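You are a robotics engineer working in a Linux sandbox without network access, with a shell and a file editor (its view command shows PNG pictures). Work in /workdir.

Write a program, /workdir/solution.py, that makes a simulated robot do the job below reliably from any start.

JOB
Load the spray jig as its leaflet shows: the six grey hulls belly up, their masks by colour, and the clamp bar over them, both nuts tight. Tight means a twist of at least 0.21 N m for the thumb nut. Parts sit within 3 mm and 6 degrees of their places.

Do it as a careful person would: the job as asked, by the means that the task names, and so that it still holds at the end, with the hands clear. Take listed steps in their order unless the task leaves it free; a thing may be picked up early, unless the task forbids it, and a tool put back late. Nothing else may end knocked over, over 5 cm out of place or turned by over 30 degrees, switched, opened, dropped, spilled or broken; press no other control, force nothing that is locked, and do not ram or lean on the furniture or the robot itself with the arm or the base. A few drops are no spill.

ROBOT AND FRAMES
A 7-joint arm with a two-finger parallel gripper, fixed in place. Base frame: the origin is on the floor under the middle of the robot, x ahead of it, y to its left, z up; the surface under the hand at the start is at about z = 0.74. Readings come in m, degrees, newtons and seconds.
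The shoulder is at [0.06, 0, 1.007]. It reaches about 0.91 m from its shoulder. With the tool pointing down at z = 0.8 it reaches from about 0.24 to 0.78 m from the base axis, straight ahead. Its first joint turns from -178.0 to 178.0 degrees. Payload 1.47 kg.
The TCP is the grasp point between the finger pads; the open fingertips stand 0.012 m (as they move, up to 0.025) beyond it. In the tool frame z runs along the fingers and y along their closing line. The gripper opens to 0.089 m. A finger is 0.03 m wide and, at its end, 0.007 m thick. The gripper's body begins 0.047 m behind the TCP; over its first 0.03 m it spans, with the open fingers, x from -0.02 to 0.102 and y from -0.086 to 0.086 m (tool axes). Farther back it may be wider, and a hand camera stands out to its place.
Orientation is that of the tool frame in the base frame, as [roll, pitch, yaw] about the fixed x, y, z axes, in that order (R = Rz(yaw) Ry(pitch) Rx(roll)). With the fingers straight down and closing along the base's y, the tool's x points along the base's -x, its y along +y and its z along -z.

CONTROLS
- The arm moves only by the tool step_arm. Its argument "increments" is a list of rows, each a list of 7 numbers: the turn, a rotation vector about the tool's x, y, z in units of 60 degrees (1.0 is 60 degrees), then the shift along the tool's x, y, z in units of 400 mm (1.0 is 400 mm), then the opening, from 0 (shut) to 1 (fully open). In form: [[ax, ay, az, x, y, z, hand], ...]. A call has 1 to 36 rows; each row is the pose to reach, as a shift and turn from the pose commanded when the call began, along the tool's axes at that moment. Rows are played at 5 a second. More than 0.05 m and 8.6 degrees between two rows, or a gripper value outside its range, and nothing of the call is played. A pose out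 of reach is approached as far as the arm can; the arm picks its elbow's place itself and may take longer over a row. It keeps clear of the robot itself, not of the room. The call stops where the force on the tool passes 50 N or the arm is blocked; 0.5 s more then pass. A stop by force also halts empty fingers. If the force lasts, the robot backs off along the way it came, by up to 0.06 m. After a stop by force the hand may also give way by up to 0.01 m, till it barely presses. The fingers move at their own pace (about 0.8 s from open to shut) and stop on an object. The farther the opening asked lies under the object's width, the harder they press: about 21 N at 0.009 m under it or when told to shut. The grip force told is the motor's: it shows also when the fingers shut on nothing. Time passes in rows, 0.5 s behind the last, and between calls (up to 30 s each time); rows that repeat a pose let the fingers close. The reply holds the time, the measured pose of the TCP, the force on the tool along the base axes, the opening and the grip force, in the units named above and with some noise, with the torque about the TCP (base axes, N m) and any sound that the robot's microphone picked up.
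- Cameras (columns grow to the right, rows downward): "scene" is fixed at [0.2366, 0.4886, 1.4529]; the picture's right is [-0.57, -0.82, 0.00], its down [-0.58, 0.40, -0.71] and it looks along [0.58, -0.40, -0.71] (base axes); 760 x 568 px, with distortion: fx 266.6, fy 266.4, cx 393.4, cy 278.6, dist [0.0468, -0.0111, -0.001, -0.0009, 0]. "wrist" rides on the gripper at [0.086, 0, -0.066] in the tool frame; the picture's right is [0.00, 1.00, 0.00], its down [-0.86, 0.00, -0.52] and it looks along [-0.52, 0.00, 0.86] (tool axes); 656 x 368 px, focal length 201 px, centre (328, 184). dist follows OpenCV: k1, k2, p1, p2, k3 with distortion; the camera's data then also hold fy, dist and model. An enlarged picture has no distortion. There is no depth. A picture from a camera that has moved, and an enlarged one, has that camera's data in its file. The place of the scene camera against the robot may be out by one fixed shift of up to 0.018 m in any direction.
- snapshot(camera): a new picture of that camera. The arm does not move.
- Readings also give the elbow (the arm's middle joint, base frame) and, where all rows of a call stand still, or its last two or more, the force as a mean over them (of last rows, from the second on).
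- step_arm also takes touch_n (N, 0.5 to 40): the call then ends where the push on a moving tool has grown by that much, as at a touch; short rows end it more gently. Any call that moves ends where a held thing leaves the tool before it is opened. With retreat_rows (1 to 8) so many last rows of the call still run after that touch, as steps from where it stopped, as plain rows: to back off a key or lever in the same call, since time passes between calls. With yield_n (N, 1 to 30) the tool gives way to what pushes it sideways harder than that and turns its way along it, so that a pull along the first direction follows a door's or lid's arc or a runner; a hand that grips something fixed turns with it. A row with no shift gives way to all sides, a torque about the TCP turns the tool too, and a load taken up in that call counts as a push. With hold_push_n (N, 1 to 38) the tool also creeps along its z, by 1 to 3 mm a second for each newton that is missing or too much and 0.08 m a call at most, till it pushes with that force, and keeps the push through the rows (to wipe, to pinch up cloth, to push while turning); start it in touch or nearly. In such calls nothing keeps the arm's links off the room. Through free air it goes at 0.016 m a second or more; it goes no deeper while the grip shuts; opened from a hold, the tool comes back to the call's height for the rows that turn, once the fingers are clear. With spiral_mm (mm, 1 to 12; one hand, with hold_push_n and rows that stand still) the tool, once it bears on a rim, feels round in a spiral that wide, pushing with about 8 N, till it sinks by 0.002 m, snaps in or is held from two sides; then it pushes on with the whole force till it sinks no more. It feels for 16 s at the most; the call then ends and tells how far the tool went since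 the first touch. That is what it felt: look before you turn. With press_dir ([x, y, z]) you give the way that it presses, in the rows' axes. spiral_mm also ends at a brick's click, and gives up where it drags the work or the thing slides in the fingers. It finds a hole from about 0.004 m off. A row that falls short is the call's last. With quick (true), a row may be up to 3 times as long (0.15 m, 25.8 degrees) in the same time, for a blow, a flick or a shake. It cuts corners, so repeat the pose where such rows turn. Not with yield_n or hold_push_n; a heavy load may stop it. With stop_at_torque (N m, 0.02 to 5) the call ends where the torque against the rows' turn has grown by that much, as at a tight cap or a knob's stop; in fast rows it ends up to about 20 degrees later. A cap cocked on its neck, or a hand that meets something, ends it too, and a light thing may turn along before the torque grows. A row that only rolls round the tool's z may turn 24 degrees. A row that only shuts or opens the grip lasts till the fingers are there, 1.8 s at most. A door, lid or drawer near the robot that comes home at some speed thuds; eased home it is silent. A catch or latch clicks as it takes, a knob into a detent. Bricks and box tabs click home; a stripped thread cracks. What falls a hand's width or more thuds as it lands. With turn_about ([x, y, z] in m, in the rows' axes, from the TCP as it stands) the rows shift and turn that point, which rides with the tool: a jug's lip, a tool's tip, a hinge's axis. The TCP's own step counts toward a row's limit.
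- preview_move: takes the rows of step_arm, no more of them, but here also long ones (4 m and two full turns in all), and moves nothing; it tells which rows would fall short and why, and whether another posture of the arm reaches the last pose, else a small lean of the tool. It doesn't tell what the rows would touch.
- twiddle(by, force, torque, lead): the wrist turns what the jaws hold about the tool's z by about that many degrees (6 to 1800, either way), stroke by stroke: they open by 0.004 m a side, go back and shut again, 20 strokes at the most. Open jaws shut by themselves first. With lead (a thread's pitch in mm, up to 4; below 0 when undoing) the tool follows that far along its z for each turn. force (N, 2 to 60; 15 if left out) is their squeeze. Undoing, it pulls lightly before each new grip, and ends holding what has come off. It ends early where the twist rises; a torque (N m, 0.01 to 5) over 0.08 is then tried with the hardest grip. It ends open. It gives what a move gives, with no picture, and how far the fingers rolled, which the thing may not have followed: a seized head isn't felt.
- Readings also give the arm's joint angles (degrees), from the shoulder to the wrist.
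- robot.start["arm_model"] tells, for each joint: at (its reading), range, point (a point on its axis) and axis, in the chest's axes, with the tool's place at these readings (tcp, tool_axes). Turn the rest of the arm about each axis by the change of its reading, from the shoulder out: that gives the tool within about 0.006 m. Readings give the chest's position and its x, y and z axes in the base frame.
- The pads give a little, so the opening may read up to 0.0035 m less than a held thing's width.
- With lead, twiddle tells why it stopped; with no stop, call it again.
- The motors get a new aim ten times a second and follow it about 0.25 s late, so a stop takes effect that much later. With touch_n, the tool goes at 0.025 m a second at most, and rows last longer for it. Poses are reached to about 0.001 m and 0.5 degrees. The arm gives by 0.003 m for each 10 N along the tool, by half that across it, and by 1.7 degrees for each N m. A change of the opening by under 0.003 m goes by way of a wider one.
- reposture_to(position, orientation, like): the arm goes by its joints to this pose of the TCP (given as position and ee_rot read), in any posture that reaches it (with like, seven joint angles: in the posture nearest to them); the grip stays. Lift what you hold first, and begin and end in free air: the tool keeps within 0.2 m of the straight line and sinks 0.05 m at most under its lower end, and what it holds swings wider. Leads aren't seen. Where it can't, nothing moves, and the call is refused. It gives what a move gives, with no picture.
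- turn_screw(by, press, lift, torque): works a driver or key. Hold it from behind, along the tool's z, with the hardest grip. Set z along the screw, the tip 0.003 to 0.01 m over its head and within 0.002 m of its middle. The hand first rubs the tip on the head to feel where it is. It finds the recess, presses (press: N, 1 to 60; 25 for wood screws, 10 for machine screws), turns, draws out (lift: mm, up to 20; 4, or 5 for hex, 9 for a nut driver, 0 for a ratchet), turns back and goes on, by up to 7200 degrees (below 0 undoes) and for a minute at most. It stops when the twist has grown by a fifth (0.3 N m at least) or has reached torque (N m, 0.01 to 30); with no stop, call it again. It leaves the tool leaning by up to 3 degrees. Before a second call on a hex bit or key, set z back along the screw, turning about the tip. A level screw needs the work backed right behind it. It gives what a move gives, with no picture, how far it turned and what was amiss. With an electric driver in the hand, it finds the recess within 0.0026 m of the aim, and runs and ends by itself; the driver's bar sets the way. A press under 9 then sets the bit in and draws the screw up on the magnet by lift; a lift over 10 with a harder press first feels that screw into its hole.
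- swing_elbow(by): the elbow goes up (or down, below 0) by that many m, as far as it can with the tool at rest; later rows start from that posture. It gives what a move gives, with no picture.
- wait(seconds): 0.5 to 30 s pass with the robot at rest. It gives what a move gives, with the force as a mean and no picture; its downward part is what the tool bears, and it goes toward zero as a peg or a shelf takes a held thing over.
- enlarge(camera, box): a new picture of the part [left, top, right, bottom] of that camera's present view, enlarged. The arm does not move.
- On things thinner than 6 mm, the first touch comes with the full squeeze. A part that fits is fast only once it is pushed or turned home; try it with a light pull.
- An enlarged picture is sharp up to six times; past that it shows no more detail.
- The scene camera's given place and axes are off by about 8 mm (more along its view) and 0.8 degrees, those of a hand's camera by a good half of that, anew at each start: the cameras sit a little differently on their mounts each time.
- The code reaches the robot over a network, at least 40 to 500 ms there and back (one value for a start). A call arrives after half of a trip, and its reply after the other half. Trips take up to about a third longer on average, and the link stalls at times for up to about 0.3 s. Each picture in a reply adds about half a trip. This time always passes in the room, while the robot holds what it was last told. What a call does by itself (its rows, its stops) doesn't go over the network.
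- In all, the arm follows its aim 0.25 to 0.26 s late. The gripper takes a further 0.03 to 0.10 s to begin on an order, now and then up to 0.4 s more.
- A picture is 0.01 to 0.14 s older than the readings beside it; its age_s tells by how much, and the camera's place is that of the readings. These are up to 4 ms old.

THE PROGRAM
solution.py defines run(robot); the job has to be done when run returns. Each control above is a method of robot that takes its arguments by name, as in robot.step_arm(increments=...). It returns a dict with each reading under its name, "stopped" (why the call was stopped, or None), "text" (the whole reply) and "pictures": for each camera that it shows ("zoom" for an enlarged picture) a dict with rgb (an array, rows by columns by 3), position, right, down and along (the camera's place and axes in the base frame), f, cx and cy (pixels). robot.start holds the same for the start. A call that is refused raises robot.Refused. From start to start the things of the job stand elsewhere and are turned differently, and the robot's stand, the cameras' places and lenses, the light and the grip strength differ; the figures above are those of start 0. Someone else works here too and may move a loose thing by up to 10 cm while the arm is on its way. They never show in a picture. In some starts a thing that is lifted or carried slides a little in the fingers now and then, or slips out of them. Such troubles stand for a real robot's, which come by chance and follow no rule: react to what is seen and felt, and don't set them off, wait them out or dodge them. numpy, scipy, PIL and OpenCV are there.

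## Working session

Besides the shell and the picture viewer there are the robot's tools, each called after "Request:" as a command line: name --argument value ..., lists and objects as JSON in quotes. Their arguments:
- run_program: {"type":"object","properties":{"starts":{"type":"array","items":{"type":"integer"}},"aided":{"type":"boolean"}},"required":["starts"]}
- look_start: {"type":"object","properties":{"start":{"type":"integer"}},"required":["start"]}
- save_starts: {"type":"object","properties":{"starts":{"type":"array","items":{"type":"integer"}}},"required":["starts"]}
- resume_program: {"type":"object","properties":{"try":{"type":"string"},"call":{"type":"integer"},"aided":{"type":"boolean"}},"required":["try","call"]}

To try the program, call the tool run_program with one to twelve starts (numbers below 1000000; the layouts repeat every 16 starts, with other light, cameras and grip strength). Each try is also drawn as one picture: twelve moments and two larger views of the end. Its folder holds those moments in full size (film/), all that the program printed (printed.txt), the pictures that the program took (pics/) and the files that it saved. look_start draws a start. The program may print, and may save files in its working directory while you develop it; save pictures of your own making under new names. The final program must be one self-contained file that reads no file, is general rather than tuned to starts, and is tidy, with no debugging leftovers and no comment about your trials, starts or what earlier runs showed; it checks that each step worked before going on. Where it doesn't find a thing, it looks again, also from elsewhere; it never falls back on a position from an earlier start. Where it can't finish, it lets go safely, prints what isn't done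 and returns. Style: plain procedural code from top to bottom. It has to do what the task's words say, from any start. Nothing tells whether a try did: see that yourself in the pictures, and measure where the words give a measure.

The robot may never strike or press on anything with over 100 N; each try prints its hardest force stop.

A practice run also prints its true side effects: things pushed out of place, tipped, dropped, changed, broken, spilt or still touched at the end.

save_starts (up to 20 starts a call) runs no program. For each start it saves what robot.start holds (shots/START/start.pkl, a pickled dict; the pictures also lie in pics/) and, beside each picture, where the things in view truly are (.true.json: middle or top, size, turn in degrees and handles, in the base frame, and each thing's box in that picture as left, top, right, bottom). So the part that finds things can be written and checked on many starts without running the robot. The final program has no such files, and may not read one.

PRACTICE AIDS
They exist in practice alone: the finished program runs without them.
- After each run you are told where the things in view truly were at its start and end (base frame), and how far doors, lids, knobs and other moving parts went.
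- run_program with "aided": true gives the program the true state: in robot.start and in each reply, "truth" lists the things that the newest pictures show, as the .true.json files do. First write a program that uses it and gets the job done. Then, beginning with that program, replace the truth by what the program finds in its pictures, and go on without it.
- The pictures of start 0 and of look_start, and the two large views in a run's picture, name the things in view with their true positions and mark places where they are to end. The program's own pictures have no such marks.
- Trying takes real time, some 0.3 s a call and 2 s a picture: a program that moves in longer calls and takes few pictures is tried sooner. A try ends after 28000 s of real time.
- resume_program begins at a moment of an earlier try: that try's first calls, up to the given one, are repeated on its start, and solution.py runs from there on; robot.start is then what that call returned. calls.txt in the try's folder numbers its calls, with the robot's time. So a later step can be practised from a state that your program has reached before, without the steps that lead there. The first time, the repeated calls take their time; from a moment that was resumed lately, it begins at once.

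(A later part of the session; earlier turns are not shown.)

Request:
run_program --starts '[304,301,308,310,300,303]'

```text
start 304: the program ran to its end; ended at 656 s after 233 calls; force stops 0; side effects: none; picture: runs/038_start304/film.png
truly, at the start (base frame, m): spray jig middle [0.423, 0.01, 0.775], turned -90.0 degrees; primed hull middle [0.257, 0.346, 0.749], turned -100.0 degrees; primed hull middle [0.335, 0.372, 0.749], turned -77.0 degrees; primed hull middle [0.416, 0.393, 0.749], turned -94.0 degrees; primed hull middle [0.495, 0.38, 0.749], turned -92.0 degrees; primed hull middle [0.555, 0.345, 0.749], turned -91.0 degrees; primed hull middle [0.632, 0.369, 0.749], turned 113.0 degrees; spray mask middle [0.42, -0.334, 0.754], turned -92.0 degrees; spray mask middle [0.269, -0.306, 0.754], turned -101.0 degrees; spray mask middle [0.344, -0.325, 0.754], turned -91.0 degrees; spray mask middle [0.55, -0.355, 0.754], turned -89.0 degrees; spray mask middle [0.635, -0.321, 0.754], turned -85.0 degrees; spray mask middle [0.485, -0.33, 0.754], turned -90.0 degrees; clamp bar middle [0.313, 0.01, 0.758], turned -90.0 degrees; spacer sleeve middle [0.355, 0.274, 0.758], turned 92.0 degrees; thick washer middle [0.259, 0.035, 0.755], turned 90.0 degrees
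truly, at the end (base frame, m): spray jig middle [0.423, 0.01, 0.775], turned -90.0 degrees; primed hull middle [0.257, 0.347, 0.749], turned -100.0 degrees; primed hull middle [0.335, 0.372, 0.749], turned -77.0 degrees; primed hull middle [0.416, 0.393, 0.749], turned -94.0 degrees; primed hull middle [0.495, 0.38, 0.749], turned -92.0 degrees; primed hull middle [0.555, 0.345, 0.749], turned -91.0 degrees; primed hull middle [0.632, 0.369, 0.749], turned 113.0 degrees; spray mask middle [0.42, -0.334, 0.754], turned -92.0 degrees; spray mask middle [0.269, -0.306, 0.754], turned -101.0 degrees; spray mask middle [0.344, -0.325, 0.754], turned -91.0 degrees; spray mask middle [0.55, -0.355, 0.754], turned -89.0 degrees; spray mask middle [0.635, -0.321, 0.754], turned -85.0 degrees; spray mask middle [0.485, -0.33, 0.754], turned -90.0 degrees; clamp bar middle [0.313, 0.01, 0.758], turned -90.0 degrees; spacer sleeve middle [-0.014, 0.17, 0.054], turned 92.0 degrees; thick washer middle [0.259, 0.035, 0.755], turned 90.0 degrees
Setback: a move was cut short: forced drop of sleeve.
Setback: a move was cut short: forced drop of sleeve.
Setback: a move was cut short: forced drop of sleeve.
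Setback: a move was cut short: forced drop of sleeve.
Setback: no sleeve can be reached.
Setback: a sleeve is not where it was thought to be.
Setback: the fingers did not close on the sleeve as planned.
Setback: the fingers did not close on the sleeve as planned.
Not done: 6 x hull not in place, 6 x mask not in place, 1 x sleeve not in place, 1 x bar not in place, 2 x washer not in place, 2 x nut not in place.

start 301: the program ran to its end; ended at 606 s after 263 calls; force stops 0; side effects: none; picture: runs/038_start301/film.png
truly, at the start (base frame, m): spray jig middle [0.423, -0.04, 0.775], turned -90.0 degrees; primed hull middle [0.254, 0.318, 0.749], turned -115.0 degrees; primed hull middle [0.34, 0.336, 0.749], turned -94.0 degrees; primed hull middle [0.42, 0.33, 0.749], turned -83.0 degrees; primed hull middle [0.491, 0.319, 0.749], turned -83.0 degrees; primed hull middle [0.56, 0.282, 0.749], turned -93.0 degrees; primed hull middle [0.635, 0.348, 0.749], turned 72.0 degrees; spray mask middle [0.405, -0.444, 0.754], turned -82.0 degrees; spray mask middle [0.237, -0.361, 0.754], turned 90.0 degrees; spray mask middle [0.313, -0.373, 0.754], turned 103.0 degrees; spray mask middle [0.561, -0.379, 0.754], turned -90.0 degrees; spray mask middle [0.634, -0.337, 0.754], turned 96.0 degrees; spray mask middle [0.495, -0.356, 0.754], turned -94.0 degrees; clamp bar middle [0.312, -0.035, 0.758], turned -88.0 degrees; spacer sleeve middle [0.265, 0.153, 0.764], turned -167.0 degrees; thick washer middle [0.257, -0.012, 0.755], turned 92.0 degrees
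truly, at the end (base frame, m): spray jig middle [0.423, -0.04, 0.775], turned -90.0 degrees; primed hull middle [0.251, 0.322, 0.749], turned -116.0 degrees; primed hull middle [0.34, 0.336, 0.749], turned -94.0 degrees; primed hull middle [0.42, 0.33, 0.749], turned -83.0 degrees; primed hull middle [0.491, 0.319, 0.749], turned -83.0 degrees; primed hull middle [0.56, 0.282, 0.749], turned -93.0 degrees; primed hull middle [0.635, 0.348, 0.749], turned 72.0 degrees; spray mask middle [0.405, -0.444, 0.754], turned -82.0 degrees; spray mask middle [0.237, -0.361, 0.754], turned 90.0 degrees; spray mask middle [0.313, -0.373, 0.754], turned 103.0 degrees; spray mask middle [0.561, -0.379, 0.754], turned -90.0 degrees; spray mask middle [0.634, -0.337, 0.754], turned 96.0 degrees; spray mask middle [0.495, -0.356, 0.754], turned -94.0 degrees; clamp bar middle [0.423, -0.04, 0.793], turned -90.0 degrees; spacer sleeve middle [0.423, 0.172, 0.77], turned -167.0 degrees; thick washer middle [0.403, 0.129, 0.763], turned -93.0 degrees
Setback: a move was cut short: forced drop of sleeve.
Setback: a move was cut short: forced drop of washer.
Setback: the fingers did not close on the washer as planned.
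Setback: a move was cut short: stopped in row 13: the held thing left the tool; the commanded pose is now the measured one.
Setback: a move was cut short: forced drop of washer.
Setback: a move was cut short: forced drop of washer.
Setback: a washer is not where it was thought to be.
Setback: a washer is not where it was thought to be.
Not done: 6 x hull not in place, 6 x mask not in place, 2 x washer not in place, 2 x nut not in place.

start 308: the program ran to its end; ended at 721 s after 267 calls; force stops 0; side effects: none; picture: runs/038_start308/film.png
truly, at the start (base frame, m): spray jig middle [0.433, 0.377, 0.775], turned -45.0 degrees; primed hull middle [0.07, 0.529, 0.749], turned -62.0 degrees; primed hull middle [0.139, 0.573, 0.749], turned -46.0 degrees; primed hull middle [0.191, 0.608, 0.749], turned -44.0 degrees; primed hull middle [0.232, 0.658, 0.749], turned -40.0 degrees; primed hull middle [0.259, 0.737, 0.749], turned -46.0 degrees; primed hull middle [0.317, 0.787, 0.749], turned -64.0 degrees; spray mask middle [0.668, 0.131, 0.754], turned -47.0 degrees; spray mask middle [0.531, 0.047, 0.754], turned -49.0 degrees; spray mask middle [0.612, 0.085, 0.754], turned -42.0 degrees; spray mask middle [0.791, 0.221, 0.754], turned -35.0 degrees; spray mask middle [0.826, 0.292, 0.754], turned -45.0 degrees; spray mask middle [0.722, 0.17, 0.754], turned -47.0 degrees; clamp bar middle [0.356, 0.299, 0.758], turned -45.0 degrees; spacer sleeve middle [0.284, 0.592, 0.758], turned 35.0 degrees; thick washer middle [0.3, 0.279, 0.755], turned 135.0 degrees
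truly, at the end (base frame, m): spray jig middle [0.433, 0.377, 0.775], turned -45.0 degrees; primed hull middle [0.07, 0.529, 0.749], turned -62.0 degrees; primed hull middle [0.139, 0.573, 0.749], turned -46.0 degrees; primed hull middle [0.191, 0.608, 0.749], turned -44.0 degrees; primed hull middle [0.232, 0.658, 0.749], turned -41.0 degrees; primed hull middle [0.259, 0.737, 0.749], turned -46.0 degrees; primed hull middle [0.317, 0.787, 0.749], turned -64.0 degrees; spray mask middle [0.668, 0.131, 0.754], turned -47.0 degrees; spray mask middle [0.531, 0.047, 0.754], turned -49.0 degrees; spray mask middle [0.612, 0.085, 0.754], turned -42.0 degrees; spray mask middle [0.791, 0.221, 0.754], turned -35.0 degrees; spray mask middle [0.826, 0.292, 0.754], turned -45.0 degrees; spray mask middle [0.722, 0.17, 0.754], turned -47.0 degrees; clamp bar middle [0.435, 0.379, 0.811], turned -45.0 degrees; spacer sleeve middle [0.584, 0.227, 0.77], turned -5.0 degrees; thick washer middle [0.3, 0.279, 0.755], turned 135.0 degrees
Setback: a move was cut short: forced drop of sleeve.
Setback: a move was cut short: forced drop of bar.
Setback: a bar is not where it was thought to be.
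Setback: a bar is not where it was thought to be.
Setback: a bar is not where it was thought to be.
Setback: a bar is not where it was thought to be.
Setback: a bar is not where it was thought to be.
Setback: a bar is not where it was thought to be.
Not done: 6 x hull not in place, 6 x mask not in place, 1 x bar not in place, 2 x washer not in place, 2 x nut not in place.

start 310: the program ran to its end; ended at 653 s after 321 calls; force stops 0; side effects: none; picture: runs/038_start310/film.png
truly, at the start (base frame, m): spray jig middle [0.473, -0.04, 0.775], turned -90.0 degrees; primed hull middle [0.303, 0.325, 0.749], turned 58.0 degrees; primed hull middle [0.392, 0.312, 0.749], turned -88.0 degrees; primed hull middle [0.46, 0.296, 0.749], turned -91.0 degrees; primed hull middle [0.532, 0.339, 0.749], turned -94.0 degrees; primed hull middle [0.603, 0.242, 0.749], turned -75.0 degrees; primed hull middle [0.691, 0.302, 0.749], turned -91.0 degrees; spray mask middle [0.465, -0.38, 0.754], turned -92.0 degrees; spray mask middle [0.308, -0.373, 0.754], turned -85.0 degrees; spray mask middle [0.382, -0.359, 0.754], turned -93.0 degrees; spray mask middle [0.607, -0.393, 0.754], turned -89.0 degrees; spray mask middle [0.679, -0.361, 0.754], turned -83.0 degrees; spray mask middle [0.535, -0.38, 0.754], turned -90.0 degrees; clamp bar middle [0.363, -0.04, 0.758], turned -90.0 degrees; spacer sleeve middle [0.322, 0.216, 0.758], turned 130.0 degrees; thick washer middle [0.309, -0.015, 0.755], turned 90.0 degrees
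truly, at the end (base frame, m): spray jig middle [0.473, -0.04, 0.775], turned -90.0 degrees; primed hull middle [0.303, 0.325, 0.749], turned 58.0 degrees; primed hull middle [0.392, 0.312, 0.749], turned -88.0 degrees; primed hull middle [0.46, 0.296, 0.749], turned -91.0 degrees; primed hull middle [0.532, 0.339, 0.749], turned -94.0 degrees; primed hull middle [0.603, 0.242, 0.749], turned -75.0 degrees; primed hull middle [0.691, 0.302, 0.749], turned -91.0 degrees; spray mask middle [0.465, -0.38, 0.754], turned -92.0 degrees; spray mask middle [0.308, -0.373, 0.754], turned -85.0 degrees; spray mask middle [0.382, -0.359, 0.754], turned -93.0 degrees; spray mask middle [0.607, -0.393, 0.754], turned -89.0 degrees; spray mask middle [0.679, -0.361, 0.754], turned -83.0 degrees; spray mask middle [0.535, -0.38, 0.754], turned -90.0 degrees; clamp bar middle [0.472, -0.04, 0.793], turned -90.0 degrees; spacer sleeve middle [0.473, 0.172, 0.77], turned 143.0 degrees; thick washer middle [0.473, 0.173, 0.799], turned -99.0 degrees
Setback: a move was cut short: forced drop of sleeve.
Setback: a move was cut short: forced drop of bar.
Setback: a move was cut short: forced drop of bar.
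Setback: a move was cut short: forced drop of washer.
The jig is loaded and both nuts are tight.

start 300: the program ran to its end; ended at 1284 s after 512 calls; force stops 0; side effects: none; picture: runs/038_start300/film.png
truly, at the start (base frame, m): spray jig middle [0.363, 0.377, 0.775], turned -45.0 degrees; primed hull middle [0.068, 0.487, 0.749], turned 54.0 degrees; primed hull middle [0.011, 0.56, 0.749], turned 74.0 degrees; primed hull middle [0.133, 0.588, 0.749], turned -36.0 degrees; primed hull middle [0.155, 0.676, 0.749], turned -50.0 degrees; primed hull middle [0.236, 0.687, 0.749], turned -40.0 degrees; primed hull middle [0.276, 0.759, 0.749], turned -52.0 degrees; spray mask middle [0.614, 0.122, 0.754], turned -48.0 degrees; spray mask middle [0.499, 0.032, 0.754], turned -44.0 degrees; spray mask middle [0.55, 0.086, 0.754], turned -41.0 degrees; spray mask middle [0.719, 0.222, 0.754], turned -50.0 degrees; spray mask middle [0.763, 0.289, 0.754], turned -45.0 degrees; spray mask middle [0.647, 0.18, 0.754], turned -45.0 degrees; clamp bar middle [0.285, 0.299, 0.758], turned -45.0 degrees; spacer sleeve middle [0.14, 0.313, 0.758], turned -41.0 degrees; thick washer middle [0.229, 0.279, 0.755], turned 135.0 degrees
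truly, at the end (base frame, m): spray jig middle [0.363, 0.377, 0.775], turned -45.0 degrees; primed hull middle [0.068, 0.487, 0.749], turned 54.0 degrees; primed hull middle [0.011, 0.56, 0.749], turned 74.0 degrees; primed hull middle [0.133, 0.588, 0.749], turned -36.0 degrees; primed hull middle [0.155, 0.676, 0.749], turned -50.0 degrees; primed hull middle [0.236, 0.687, 0.749], turned -40.0 degrees; primed hull middle [0.276, 0.759, 0.749], turned -52.0 degrees; spray mask middle [0.614, 0.122, 0.754], turned -48.0 degrees; spray mask middle [0.499, 0.032, 0.754], turned -44.0 degrees; spray mask middle [0.55, 0.086, 0.754], turned -41.0 degrees; spray mask middle [0.719, 0.222, 0.754], turned -50.0 degrees; spray mask middle [0.763, 0.289, 0.754], turned -45.0 degrees; spray mask middle [0.647, 0.18, 0.754], turned -45.0 degrees; clamp bar middle [0.363, 0.376, 0.793], turned -45.0 degrees; spacer sleeve middle [0.213, 0.527, 0.77], turned -23.0 degrees; thick washer middle [0.213, 0.527, 0.799], turned -96.0 degrees
Setback: a move was cut short: forced drop of sleeve.
Setback: a move was cut short: forced drop of sleeve.
Setback: a move was cut short: stopped in row 1: the held thing left the tool; the commanded pose is now the measured one.
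Setback: a move was cut short: forced drop of bar.
Setback: something is in the way of the hand.
Setback: no bar can be reached.
Setback: a bar is not where it was thought to be.
Setback: a move was cut short: forced drop of washer.
Setback: a move was cut short: forced drop of washer.
Setback: a move was cut short: forced drop of washer.
Setback: a washer is not where it was thought to be.
Setback: a washer is not where it was thought to be.
Setback: a washer is not where it was thought to be.
Setback: a washer is not where it was thought to be.
Setback: a washer is not where it was thought to be.
Setback: a washer is not where it was thought to be.
Setback: a washer is not where it was thought to be.
Not done: 6 x hull not in place, 6 x mask not in place, 1 x washer not in place, 2 x nut not in place.

start 303: the program ran to its end; ended at 718 s after 258 calls; force stops 0; side effects: none; picture: runs/038_start303/film.png
truly, at the start (base frame, m): spray jig middle [0.473, -0.09, 0.775], turned -90.0 degrees; primed hull middle [0.31, 0.301, 0.749], turned -72.0 degrees; primed hull middle [0.393, 0.226, 0.749], turned -93.0 degrees; primed hull middle [0.461, 0.245, 0.749], turned -88.0 degrees; primed hull middle [0.528, 0.289, 0.749], turned -90.0 degrees; primed hull middle [0.607, 0.197, 0.749], turned -99.0 degrees; primed hull middle [0.68, 0.234, 0.749], turned -88.0 degrees; spray mask middle [0.461, -0.432, 0.754], turned -91.0 degrees; spray mask middle [0.325, -0.43, 0.754], turned -89.0 degrees; spray mask middle [0.395, -0.43, 0.754], turned -88.0 degrees; spray mask middle [0.605, -0.43, 0.754], turned -91.0 degrees; spray mask middle [0.684, -0.421, 0.754], turned -76.0 degrees; spray mask middle [0.53, -0.416, 0.754], turned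 -86.0 degrees; clamp bar middle [0.36, -0.113, 0.758], turned -93.0 degrees; spacer sleeve middle [0.309, 0.181, 0.758], turned 52.0 degrees; thick washer middle [0.307, -0.085, 0.755], turned 87.0 degrees
truly, at the end (base frame, m): spray jig middle [0.473, -0.09, 0.775], turned -90.0 degrees; primed hull middle [0.31, 0.301, 0.749], turned -72.0 degrees; primed hull middle [0.393, 0.226, 0.749], turned -93.0 degrees; primed hull middle [0.461, 0.245, 0.749], turned -88.0 degrees; primed hull middle [0.528, 0.289, 0.749], turned -90.0 degrees; primed hull middle [0.607, 0.197, 0.749], turned -99.0 degrees; primed hull middle [0.68, 0.234, 0.749], turned -88.0 degrees; spray mask middle [0.461, -0.432, 0.754], turned -91.0 degrees; spray mask middle [0.325, -0.43, 0.754], turned -89.0 degrees; spray mask middle [0.395, -0.43, 0.754], turned -88.0 degrees; spray mask middle [0.605, -0.43, 0.754], turned -91.0 degrees; spray mask middle [0.53, -0.416, 0.754], turned -86.0 degrees; clamp bar middle [0.473, -0.09, 0.793], turned -90.0 degrees; spacer sleeve middle [0.473, 0.122, 0.77], turned 52.0 degrees; thick washer middle [0.313, -0.073, 0.755], turned 87.0 degrees; thick washer middle [0.381, -0.302, 0.742], turned 119.0 degrees
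Setback: a move was cut short: forced drop of washer.
Setback: a move was cut short: forced drop of washer.
Setback: a move was cut short: forced drop of washer.
Setback: something is in the way of the hand.
Setback: something is in the way of the hand.
Setback: the fingers did not close on the washer as planned.
Setback: something is in the way of the hand.
Not done: 6 x hull not in place, 6 x mask not in place, 2 x washer not in place, 2 x nut not in place.
```

```bash
cd /workdir; ls; ls runs | tail -20; wc -l src/*; cat dev/build.sh
```

```text
__pycache__
allstarts.txt
dev
m_scene.png
m_wrist.png
pics
runs
shots
solution.py
src
src_v1
start0
v.png
v1.png
v2.png
035_start310
035_start315
036_start305
036_start308
036_start309
036_start311
036_start313
036_start315
037_start307
037_start308
037_start309
037_start313
037_start314
037_start315
038_start300
038_start301
038_start303
038_start304
038_start308
038_start310
  163 src/a_head.py
  123 src/b_move.py
   94 src/c_shapes.py
  123 src/d_see.py
   95 src/e_jig.py
  192 src/f_find.py
  154 src/g_survey.py
  218 src/h_plan.py
  213 src/i_handle.py
   99 src/j_run.py
 1474 total
#!/bin/bash
# build.sh [dev [extra python line]]
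cd /workdir
cat src/*.py > solution.py
if [ "$1" = dev ]; then cat dev/hooks.py >> solution.py; echo "$2" >> solution.py; fi
python -m py_compile solution.py && wc -l solution.py
```

```bash
cd /workdir; cat src/a_head* src/b_move* src/c_shapes*
```

```text
"""Loads the spray jig: hulls, masks, spacer sleeves, clamp bar, washers and thumb nuts, in the leaflet's order.

All work is done in the jig's frame: x along the jig, y towards its leaflet, z up from the floor.
Lengths are in metres and angles in degrees. A pose is a 4 x 4 matrix.
"""
from functools import lru_cache, partial
from itertools import permutations, product

import cv2
import numpy as np
from scipy.optimize import least_squares
from scipy.spatial.transform import Rotation

# The arm and its hand camera.
SHOULDER = np.array([0.06, 0.0, 1.007])
UPPER_ARM, FOREARM, WRIST_OFFSET, TOOL_LENGTH = 0.2977, 0.3512, 0.076, 0.2468
FULL_OPENING, FELL_SHORT = 0.0887, 'the arm fell short'
PICTURE = np.array([656, 368])
FAINT_EDGE = 0.14
CAMERA_MOUNT = np.array([[0, -0.85585, -0.51718, 0.0864], [1, 0, 0, 0], [0, -0.51718, 0.85585, -0.0657], [0, 0, 0, 1]])

# The bench and the jig.
TABLE, PLATE = 0.740, 0.752
NESTS = (-0.160, -0.096, -0.032, 0.032, 0.096, 0.160)
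STUDS, STUD = (-0.212, 0.212), (0.006, 0.006, 0.810)
PIN_Y, PIN = 0.059, (0.005, 0.005, 0.777)
LABEL_X, LABEL_Y = 0.204, -0.0566
LEAFLET_FOOT, LEAFLET_SLOPE = 0.072, 61

# How things look: size, height of the top face, height at which they lie, colours, and the least share of edges to be seen.
KINDS = {
    'bar': {'size': (0.448, 0.018, 0.008), 'face': 0.008, 'floor': 0.754, 'colours': ('blue',), 'least': 0.45},
    'mask': {'size': (0.130, 0.0465, 0.010), 'face': 0.010, 'floor': TABLE, 'colours': ('green', 'brown', 'black'), 'least': 0.5},
    'hull': {'size': (0.100, 0.041, 0.018), 'face': 0.016, 'floor': TABLE, 'colours': ('grey',), 'least': 0.42},
    'nut': {'size': (0.028, 0.028, 0.012), 'face': 0.012, 'floor': 0.743, 'colours': ('brass',), 'least': 0.33},
    'sleeve': {'size': (0.016, 0.016, 0.037), 'face': 0.037, 'floor': 0.742, 'colours': ('cream',), 'least': 0.33},
    'washer': {'size': (0.022, 0.022, 0.004), 'face': 0.004, 'floor': 0.750, 'colours': ('grey',), 'least': 0.47},
}
KNOB, BOARD, BELLY, NUT = (0.018, 0.016, 0.028), (0.408, 0.084, 0.006), 0.0142, KINDS['nut']['size'][0]

# The leaflet's steps: where the parts go, their turn and height there, how far above that they meet the jig,
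# the gap at which they may be let go, the height on the part at which it is gripped, and how the hand may be pitched to it.
STEPS = {
    'hull': {'places': NESTS, 'yaw': 90, 'seat': PLATE, 'rim': 0.005, 'gap': 0.002, 'grip': 0.010, 'pitches': (-20, 30)},
    'mask': {'places': NESTS, 'yaw': 90, 'seat': 0.761, 'rim': 0.010, 'gap': 0.0025, 'grip': 0.018, 'pitches': (-20, 50)},
    'sleeve': {'places': STUDS, 'yaw': 0, 'seat': PLATE, 'rim': 0.058, 'gap': 0.005, 'grip': 0.025, 'pitches': (-50, 50)},
    'bar': {'places': (0.0,), 'yaw': 0, 'seat': 0.789, 'rim': 0.021, 'gap': 0.005, 'grip': 0.002, 'pitches': (0, 0)},
    'washer': {'places': STUDS, 'yaw': 0, 'seat': 0.797, 'rim': 0.013, 'gap': 0.005, 'grip': 0.0045, 'pitches': (-20, 20)},
    'nut': {'places': STUDS, 'yaw': 0, 'seat': 0.801, 'rim': 0.009, 'gap': 0.0085, 'grip': 0.008, 'pitches': (0, 0)},
}

# Ways of working: the least height of what the hand carries, how far above a part it stops to look,
# and how much it opens to let go.
CARRY, HOVER, RELEASE = 0.822, 0.045, 0.007

# Half of the wrist's stroke on a nut, the number of strokes that tighten it, and the twists in N m
# of which it must then withstand one: the lesser ones are for a grip that slips.
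HALF_STROKE, HARD_STROKES, TWISTS = 132, 5, (0.29, 0.28, 0.27, 0.26, 0.25, 0.24, 0.23, 0.23)

state = {}


class Trouble(Exception):
    """A step that cannot be finished."""


# ---------------------------------------------------------------- geometry

def wrap(angle):
    return (angle + 180) % 360 - 180


def pose(x=0.0, y=0.0, z=0.0, yaw=0.0, pitch=0.0, roll=0.0):
    matrix = np.eye(4)
    matrix[:3, :3] = Rotation.from_euler('ZYX', [yaw, pitch, roll], degrees=True).as_matrix()
    matrix[:3, 3] = x, y, z
    return matrix


def hand_pose(x, y, z, yaw, pitch=0.0, roll=0.0):
    """The tool pointing down with its camera on the side given by yaw; pitch swings the fingers to that side."""
    return pose(x, y, z, yaw, roll=180) @ pose(pitch=pitch, roll=roll)


def twist(vector):
    """The pose made of a shift and a rotation vector in radians."""
    matrix = np.eye(4)
    matrix[:3, :3] = cv2.Rodrigues(np.array(vector[3:], float))[0]
    matrix[:3, 3] = vector[:3]
    return matrix


def untwist(matrix):
    return np.r_[matrix[:3, 3], Rotation.from_matrix(matrix[:3, :3]).as_rotvec()]


def inverse(matrix):
    return np.linalg.inv(matrix)


def apply(matrix, points):
    return np.asarray(points, float) @ matrix[:3, :3].T + matrix[:3, 3]


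def raised(matrix, height):
    return pose(z=height) @ matrix


def moved_to(matrix, x, y, z):
    result = matrix.copy()
    result[:3, 3] = x, y, z
    return result


def difference(a, b):
    """The distance and the angle between two poses."""
    step = untwist(inverse(a) @ b)
    return np.linalg.norm(step[:3]), np.degrees(np.linalg.norm(step[3:]))


def heading(matrix):
    return np.degrees(np.arctan2(matrix[1, 0], matrix[0, 0]))


def lean(matrix):
    """The angle between a pose's z axis and the upright."""
    return np.degrees(np.arccos(min(1.0, abs(matrix[2, 2]))))


def hand_yaw(tool):
    return np.degrees(np.arctan2(tool[1, 1], tool[0, 1])) + 90


def shoulder():
    return apply(state['from_base'], SHOULDER)


def bearing(point):
    """The direction in which the shoulder sees a point."""
    return np.degrees(np.arctan2(point[1] - shoulder()[1], point[0] - shoulder()[0]))


def fingertip(opening):
    """How far the fingertips stand beyond the TCP."""
    return np.sqrt(0.055 ** 2 - (opening / 2 - 0.0088) ** 2) - 0.02974


def posture(tool):
    """With the elbow up: the wrist's distance from the shoulder, the wrist's bend and the last joint's angle."""
    along = tool[:3, 2]
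    flange = tool[:3, 3] - TOOL_LENGTH * along - shoulder()
    forearm = np.r_[flange[:2], 0.0]
    for _ in range(6):
        across = forearm - (forearm @ along) * along
        across /= np.linalg.norm(across) + 1e-9
        wrist = flange - WRIST_OFFSET * across
        span, level = np.linalg.norm(wrist), np.linalg.norm(wrist[:2])
        corner = np.arccos(np.clip((span ** 2 + FOREARM ** 2 - UPPER_ARM ** 2) / (2 * span * FOREARM), -1, 1))
        slope = np.arctan2(wrist[2], level) - corner - np.radians(12.75)
        forearm = np.r_[np.cos(slope) * wrist[:2] / level, np.sin(slope)]
    return span, np.degrees(np.arccos(forearm @ along)), -np.degrees(np.arctan2(across @ tool[:3, 1], across @ tool[:3, 0]))


# ---------------------------------------------------------------- moving

def note(reply):
    state['reply'] = reply
    roll, pitch, yaw = reply['ee_rot']
    state['tool'] = state['from_base'] @ pose(*reply['position'], yaw, pitch, roll)
    return reply


def play(robot, poses, opening=None, **options):
    """Runs the tool through the poses. Returns why it stopped early, or None."""
    if opening is not None:
        state['opening'] = opening
    hand = float(np.clip(state['opening'] / FULL_OPENING, 0, 1))
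    for first in range(0, len(poses), 36):
        batch = poses[first:first + 36]
        steps = [untwist(inverse(state['aim']) @ target) for target in batch]
        rows = [[*(np.degrees(step[3:]) / 60).tolist(), *(step[:3] / 0.4).tolist(), hand] for step in steps]
        stopped = note(robot.step_arm(increments=rows, **options))['stopped']
        distance, angle = difference(batch[-1], state['tool'])
        if stopped or distance > 0.008 or angle > 3:
            state['aim'] = state['tool']
            return stopped or FELL_SHORT
        # The commanded pose is not reported, so its estimate leans on the readings, the more the longer the move.
        trust = min(0.7, 0.2 + 2 * np.linalg.norm(steps[-1][:3]))
        error = untwist(inverse(batch[-1]) @ state['tool'])
        state['aim'] = batch[-1] @ twist(error * np.repeat([trust, 0.25], 3))
    return None


def line(start, end, step=0.04):
    """Poses from start to end. The hand turns the way round that keeps the last joint off its ends."""
    yaws = [bearing(at[:3, 3]) + wrap(hand_yaw(at) - bearing(at[:3, 3])) for at in (start, end)]
    swing = wrap(bearing(end[:3, 3]) - bearing(start[:3, 3])) - bearing(end[:3, 3]) + bearing(start[:3, 3])
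    turn = yaws[1] - yaws[0] + swing
    if abs(wrap(turn)) < 5:
        turn = wrap(turn)
    tilt = pose(yaw=-yaws[0]) @ start
    change = untwist(inverse(tilt) @ pose(yaw=-yaws[1]) @ end)[3:]
    shift = end[:3, 3] - start[:3, 3]
    count = int(max(1, np.ceil(np.linalg.norm(shift) / step), np.ceil((abs(turn) + np.degrees(np.linalg.norm(change))) / 8.2)))
    return [moved_to(pose(yaw=yaws[0] + turn * share) @ tilt @ twist([0, 0, 0, *change * share]), *start[:3, 3] + shift * share)
            for share in np.arange(1, count + 1) / count]


def move(robot, *targets, opening=None, step=0.04):
    """A move through free air. Upright stretches are taken slowly. An arm that lags behind gets a second chance."""
    poses = [state['aim']]
    for target in targets:
        distance, angle = difference(poses[-1], target)
        if distance > 0.002 or angle > 1 or target is targets[-1]:
            upright = np.linalg.norm(target[:2, 3] - poses[-1][:2, 3]) < 0.005
            poses += line(poses[-1], target, min(step, 0.025) if upright else step)
    stopped = play(robot, poses[1:] + poses[-1:], opening)
    if stopped == FELL_SHORT:
        reached = np.argmin([np.dot(difference(at, state['tool']), (1, 0.005)) for at in poses])
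        stopped = play(robot, line(state['aim'], poses[reached], 0.01) + poses[reached:])
    if stopped:
        raise Trouble('a move was cut short: ' + stopped)


def settle(robot, target, length=0.0):
    """Feels its way to a nearby pose and nudges the tool till both ends of a thing of that length stand true."""
    if feel(robot, target, 5):
        if difference(state['tool'], target)[0] > 0.0035:
            raise Trouble('something is in the way of the hand')
        target = moved_to(target, *target[:2, 3], state['tool'][2, 3])
    for _ in range(4):
        shift, turn = (state['tool'] - target)[:3, 3], untwist(state['tool'] @ inverse(target))[5]
        if np.linalg.norm(shift) + abs(turn) * length / 2 < 0.0008 + length / 1500:
            break
        nudged = moved_to(twist([0, 0, 0, 0, 0, -0.7 * turn]) @ state['aim'], *state['aim'][:3, 3] - 0.7 * shift)
        play(robot, line(state['aim'], nudged))


def feel(robot, target, force):
    """A slow move that ends at a touch. Returns whether it did."""
    return play(robot, line(state['aim'], target, 0.005), touch_n=force) is not None


def set_fingers(robot, opening):
    play(robot, [state['aim']], opening)
    return state['reply']['width']


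def hang(tool):
    """How far the fingers, and what they hold, reach below the TCP."""
    held = state['held']
    return 0.03 if held is None else tool[2, 3] - body_points({**held, 'pose': tool @ held['grip']})[:, 2].min()


def lane(start, end):
    """The ends of the stretch along the bench, with the hand upright. It is laid so that a part can land well, should it fall:
    small parts go in front of the jig, hulls and masks lengthwise beside its studs."""
    kind = state['held'] and state['held']['kind']
    y = -0.05 if kind in (None, 'bar') else -0.12 if is_round(kind) else -0.035
    ends = [(np.clip(at[0, 3], -0.36, 0.36), y, at[2, 3]) for at in (start, end)]
    yaws = [hand_yaw(start), hand_yaw(end)]
    if kind in ('hull', 'mask'):
        crosswise = abs(state['held']['grip'][1, 0]) > 0.7
        options = sorted((90 * crosswise, 90 * crosswise + 180), key=lambda yaw: abs(wrap(yaw - yaws[0])))
        yaws = [max(options, key=lambda yaw: all(abs(wrap(yaw - bearing(point))) < 155 for point in ends))] * 2
    return [hand_pose(*point, yaw) for point, yaw in zip(ends, yaws)]


def travel(robot, target, opening=None):
    """Goes up, along the bench, and out to the target, slowly with a small part. A target close by is reached directly."""
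    way = [state['aim'], target]
    distance, angle = difference(*way)
    if distance > 0.05 or angle > 20:
        way[1:1] = lane(*way)
        height = CARRY + max(hang(tool) for tool in way)
        way = [raised(tool, max(0, height - tool[2, 3])) for tool in way] + [target]
    move(robot, *way, opening=opening, step=0.025 if state['held'] and is_round(state['held']['kind']) else 0.04)


def change_frame(origin):
    """Makes the given pose of the jig the origin of all further work."""
    for name in ('from_base', 'aim', 'tool'):
        state[name] = inverse(origin) @ state[name]
    state['jig'] = np.eye(4)


# ---------------------------------------------------------------- shapes
# A shape is an array of points on edges: place, direction, and the normals of the two faces that meet there.
# Shapes are written in millimetres, with the origin in the middle of the part's underside.

UP, NONE = np.array([0.0, 0.0, 1.0]), np.zeros(3)


def edge(start, end, face=UP, other=NONE, spacing=2.0):
    start, end = np.array(start, float), np.array(end, float)
    length = np.linalg.norm(end - start)
    count = max(1, round(length / spacing))
    return np.array([[(start + (end - start) * (k + 0.5) / count) / 1000, (end - start) / length, face, other] for k in range(count)])


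def rectangle(length, width, z, spacing=2.0):
    corners = np.array([[1, -1], [1, 1], [-1, 1], [-1, -1]]) * [length / 2, width / 2]
    return np.vstack([edge([*start, z], [*end, z], spacing=spacing) for start, end in zip(corners, np.roll(corners, -1, axis=0))])


def outward(angle, slope=0.0):
    return pose(yaw=angle, pitch=-slope)[:3, 0]


def ring(radius, z, x=0.0, slopes=(90, 90)):
    """A level circle. The slopes are those of its faces' normals: 0 outward, 90 up, 180 inward."""
    return np.array([[(radius * outward(angle) + [x, 0, z]) / 1000, outward(angle + 90), *(outward(angle, slope) for slope in slopes)]
                     for angle in range(0, 360, 9)])


def tube(radius, height, bevel, bore, lead):
    """A bevelled cylinder with a chamfered bore, with lines down its side of which two show as its outline."""
    edges = []
    for z, side in ((0, -1), (height, 1)):
        edges += [ring(radius, z - side * bevel, slopes=(0, 45 * side)), ring(radius - bevel, z, slopes=(45 * side, 90 * side)),
                  ring(bore + lead, z, slopes=(90 * side, 90 * side)), ring(bore, z - side * lead, slopes=(135 * side, 135 * side))]
    return np.vstack(edges + [edge(radius * outward(angle) + UP, radius * outward(angle) + (height - 1) * UP, outward(angle - 5), outward(angle + 5), 1.5)
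                              for angle in range(0, 360, 10)])


def hull_shape():
    """Belly up, with the sloping plate towards +x: two screw holes, the belly's ends, the tracks and the fenders."""
    edges = [ring(2.4, 14.2, x) for x in (-42.5, 26)] + [edge((x, -13, 14.2), (x, 13, 14.2)) for x in (-45, 41.5)]
    for side in (-1, 1):
        for y in (14.6 * side, 20.1 * side):
            track = [(-47, y, 11.5), (-33, y, 18), (34, y, 18), (46, y, 11.5)]
            edges += [edge(start, end, spacing=4) for start, end in zip(track, track[1:])]
        edges.append(edge((-48, 20.5 * side, 3), (48, 20.5 * side, 3), np.array([0, side, 0]), spacing=4))
    return np.vstack(edges)


def placed(shape, at):
    return shape @ at[:3, :3].T + [at[:3, 3], NONE, NONE, NONE]


def showing(shape, eye):
    """Which edges can be seen from a point: creases with a face turned to it, and the outline of a round side."""
    first, second = np.einsum('nfk,nk->fn', shape[:, 2:], eye - shape[:, 0]) > 0
    return np.where(np.isclose((shape[:, 2] * shape[:, 3]).sum(axis=1), np.cos(np.radians(10))), first != second, first | second)


def hand_boxes(opening):
    """The hand as boxes in the tool's frame, each given by two corners: fingers first, then body and camera."""
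    half, tip = opening / 2, fingertip(opening)
    finger = [[(-0.015, half, tip - 0.018), (0.015, half + 0.007, tip)],
              [(-0.015, half, tip - 0.034), (0.015, half + 0.014, tip - 0.018)],
              [(-0.018, half, tip - 0.057), (0.018, half + 0.023, tip - 0.034)],
              [(-0.018, half, tip - 0.072), (0.018, half + 0.040, tip - 0.057)]]
    links = 0.048 + 0.43 * opening
    body = [[(-0.020, -links, -0.075), (0.020, links, -0.047)], [(-0.028, -0.052, -0.09), (0.028, 0.052, -0.05)],
            [(-0.056, -0.018, -0.125), (0, 0.018, -0.085)], [(-0.047, -0.047, -0.3), (0.047, 0.047, -0.09)],
            [(0, -0.015, -0.1), (0.107, 0.015, -0.058)]]
    return np.sort(np.vstack([finger, np.array(finger) * [1, -1, 1], body]), axis=1)


def box_points(low, high):
    """Points on the faces of a box."""
    axes = [np.linspace(start, end, int(np.clip((end - start) / 0.008 + 2, 3, 14))) for start, end in zip(low, high)]
    points = np.stack(np.meshgrid(*axes), axis=-1).reshape(-1, 3)
    return points[np.any(np.isclose(points, low) | np.isclose(points, high), axis=1)]


LEAFLET = pose(0, LEAFLET_FOOT, TABLE, roll=LEAFLET_SLOPE)
FALLEN = pose(x=-0.0185, z=0.008, pitch=90)
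SHAPES = {
    'label': rectangle(37.2, 18.6, 0, spacing=1),
    'hull': hull_shape(),
    'mask': np.vstack([rectangle(130, 46.5, 10), ring(2.5, 10, -59), ring(2.5, 10, 59), rectangle(17.5, 15.5, 28)]),
    'sleeve': tube(8, 36.9, 0.4, 3.45, 0.6),
    'bar': np.vstack([rectangle(448, 18, 8, spacing=4), ring(4, 8, -212), ring(4, 8, 212)]),
    'washer': tube(10.95, 4, 0.4, 3.45, 0.6),
    'nut': np.vstack([tube(13.7, 11.8, 0.56, 3.3, 1.0), ring(10.95, 11.9)]),
}
```

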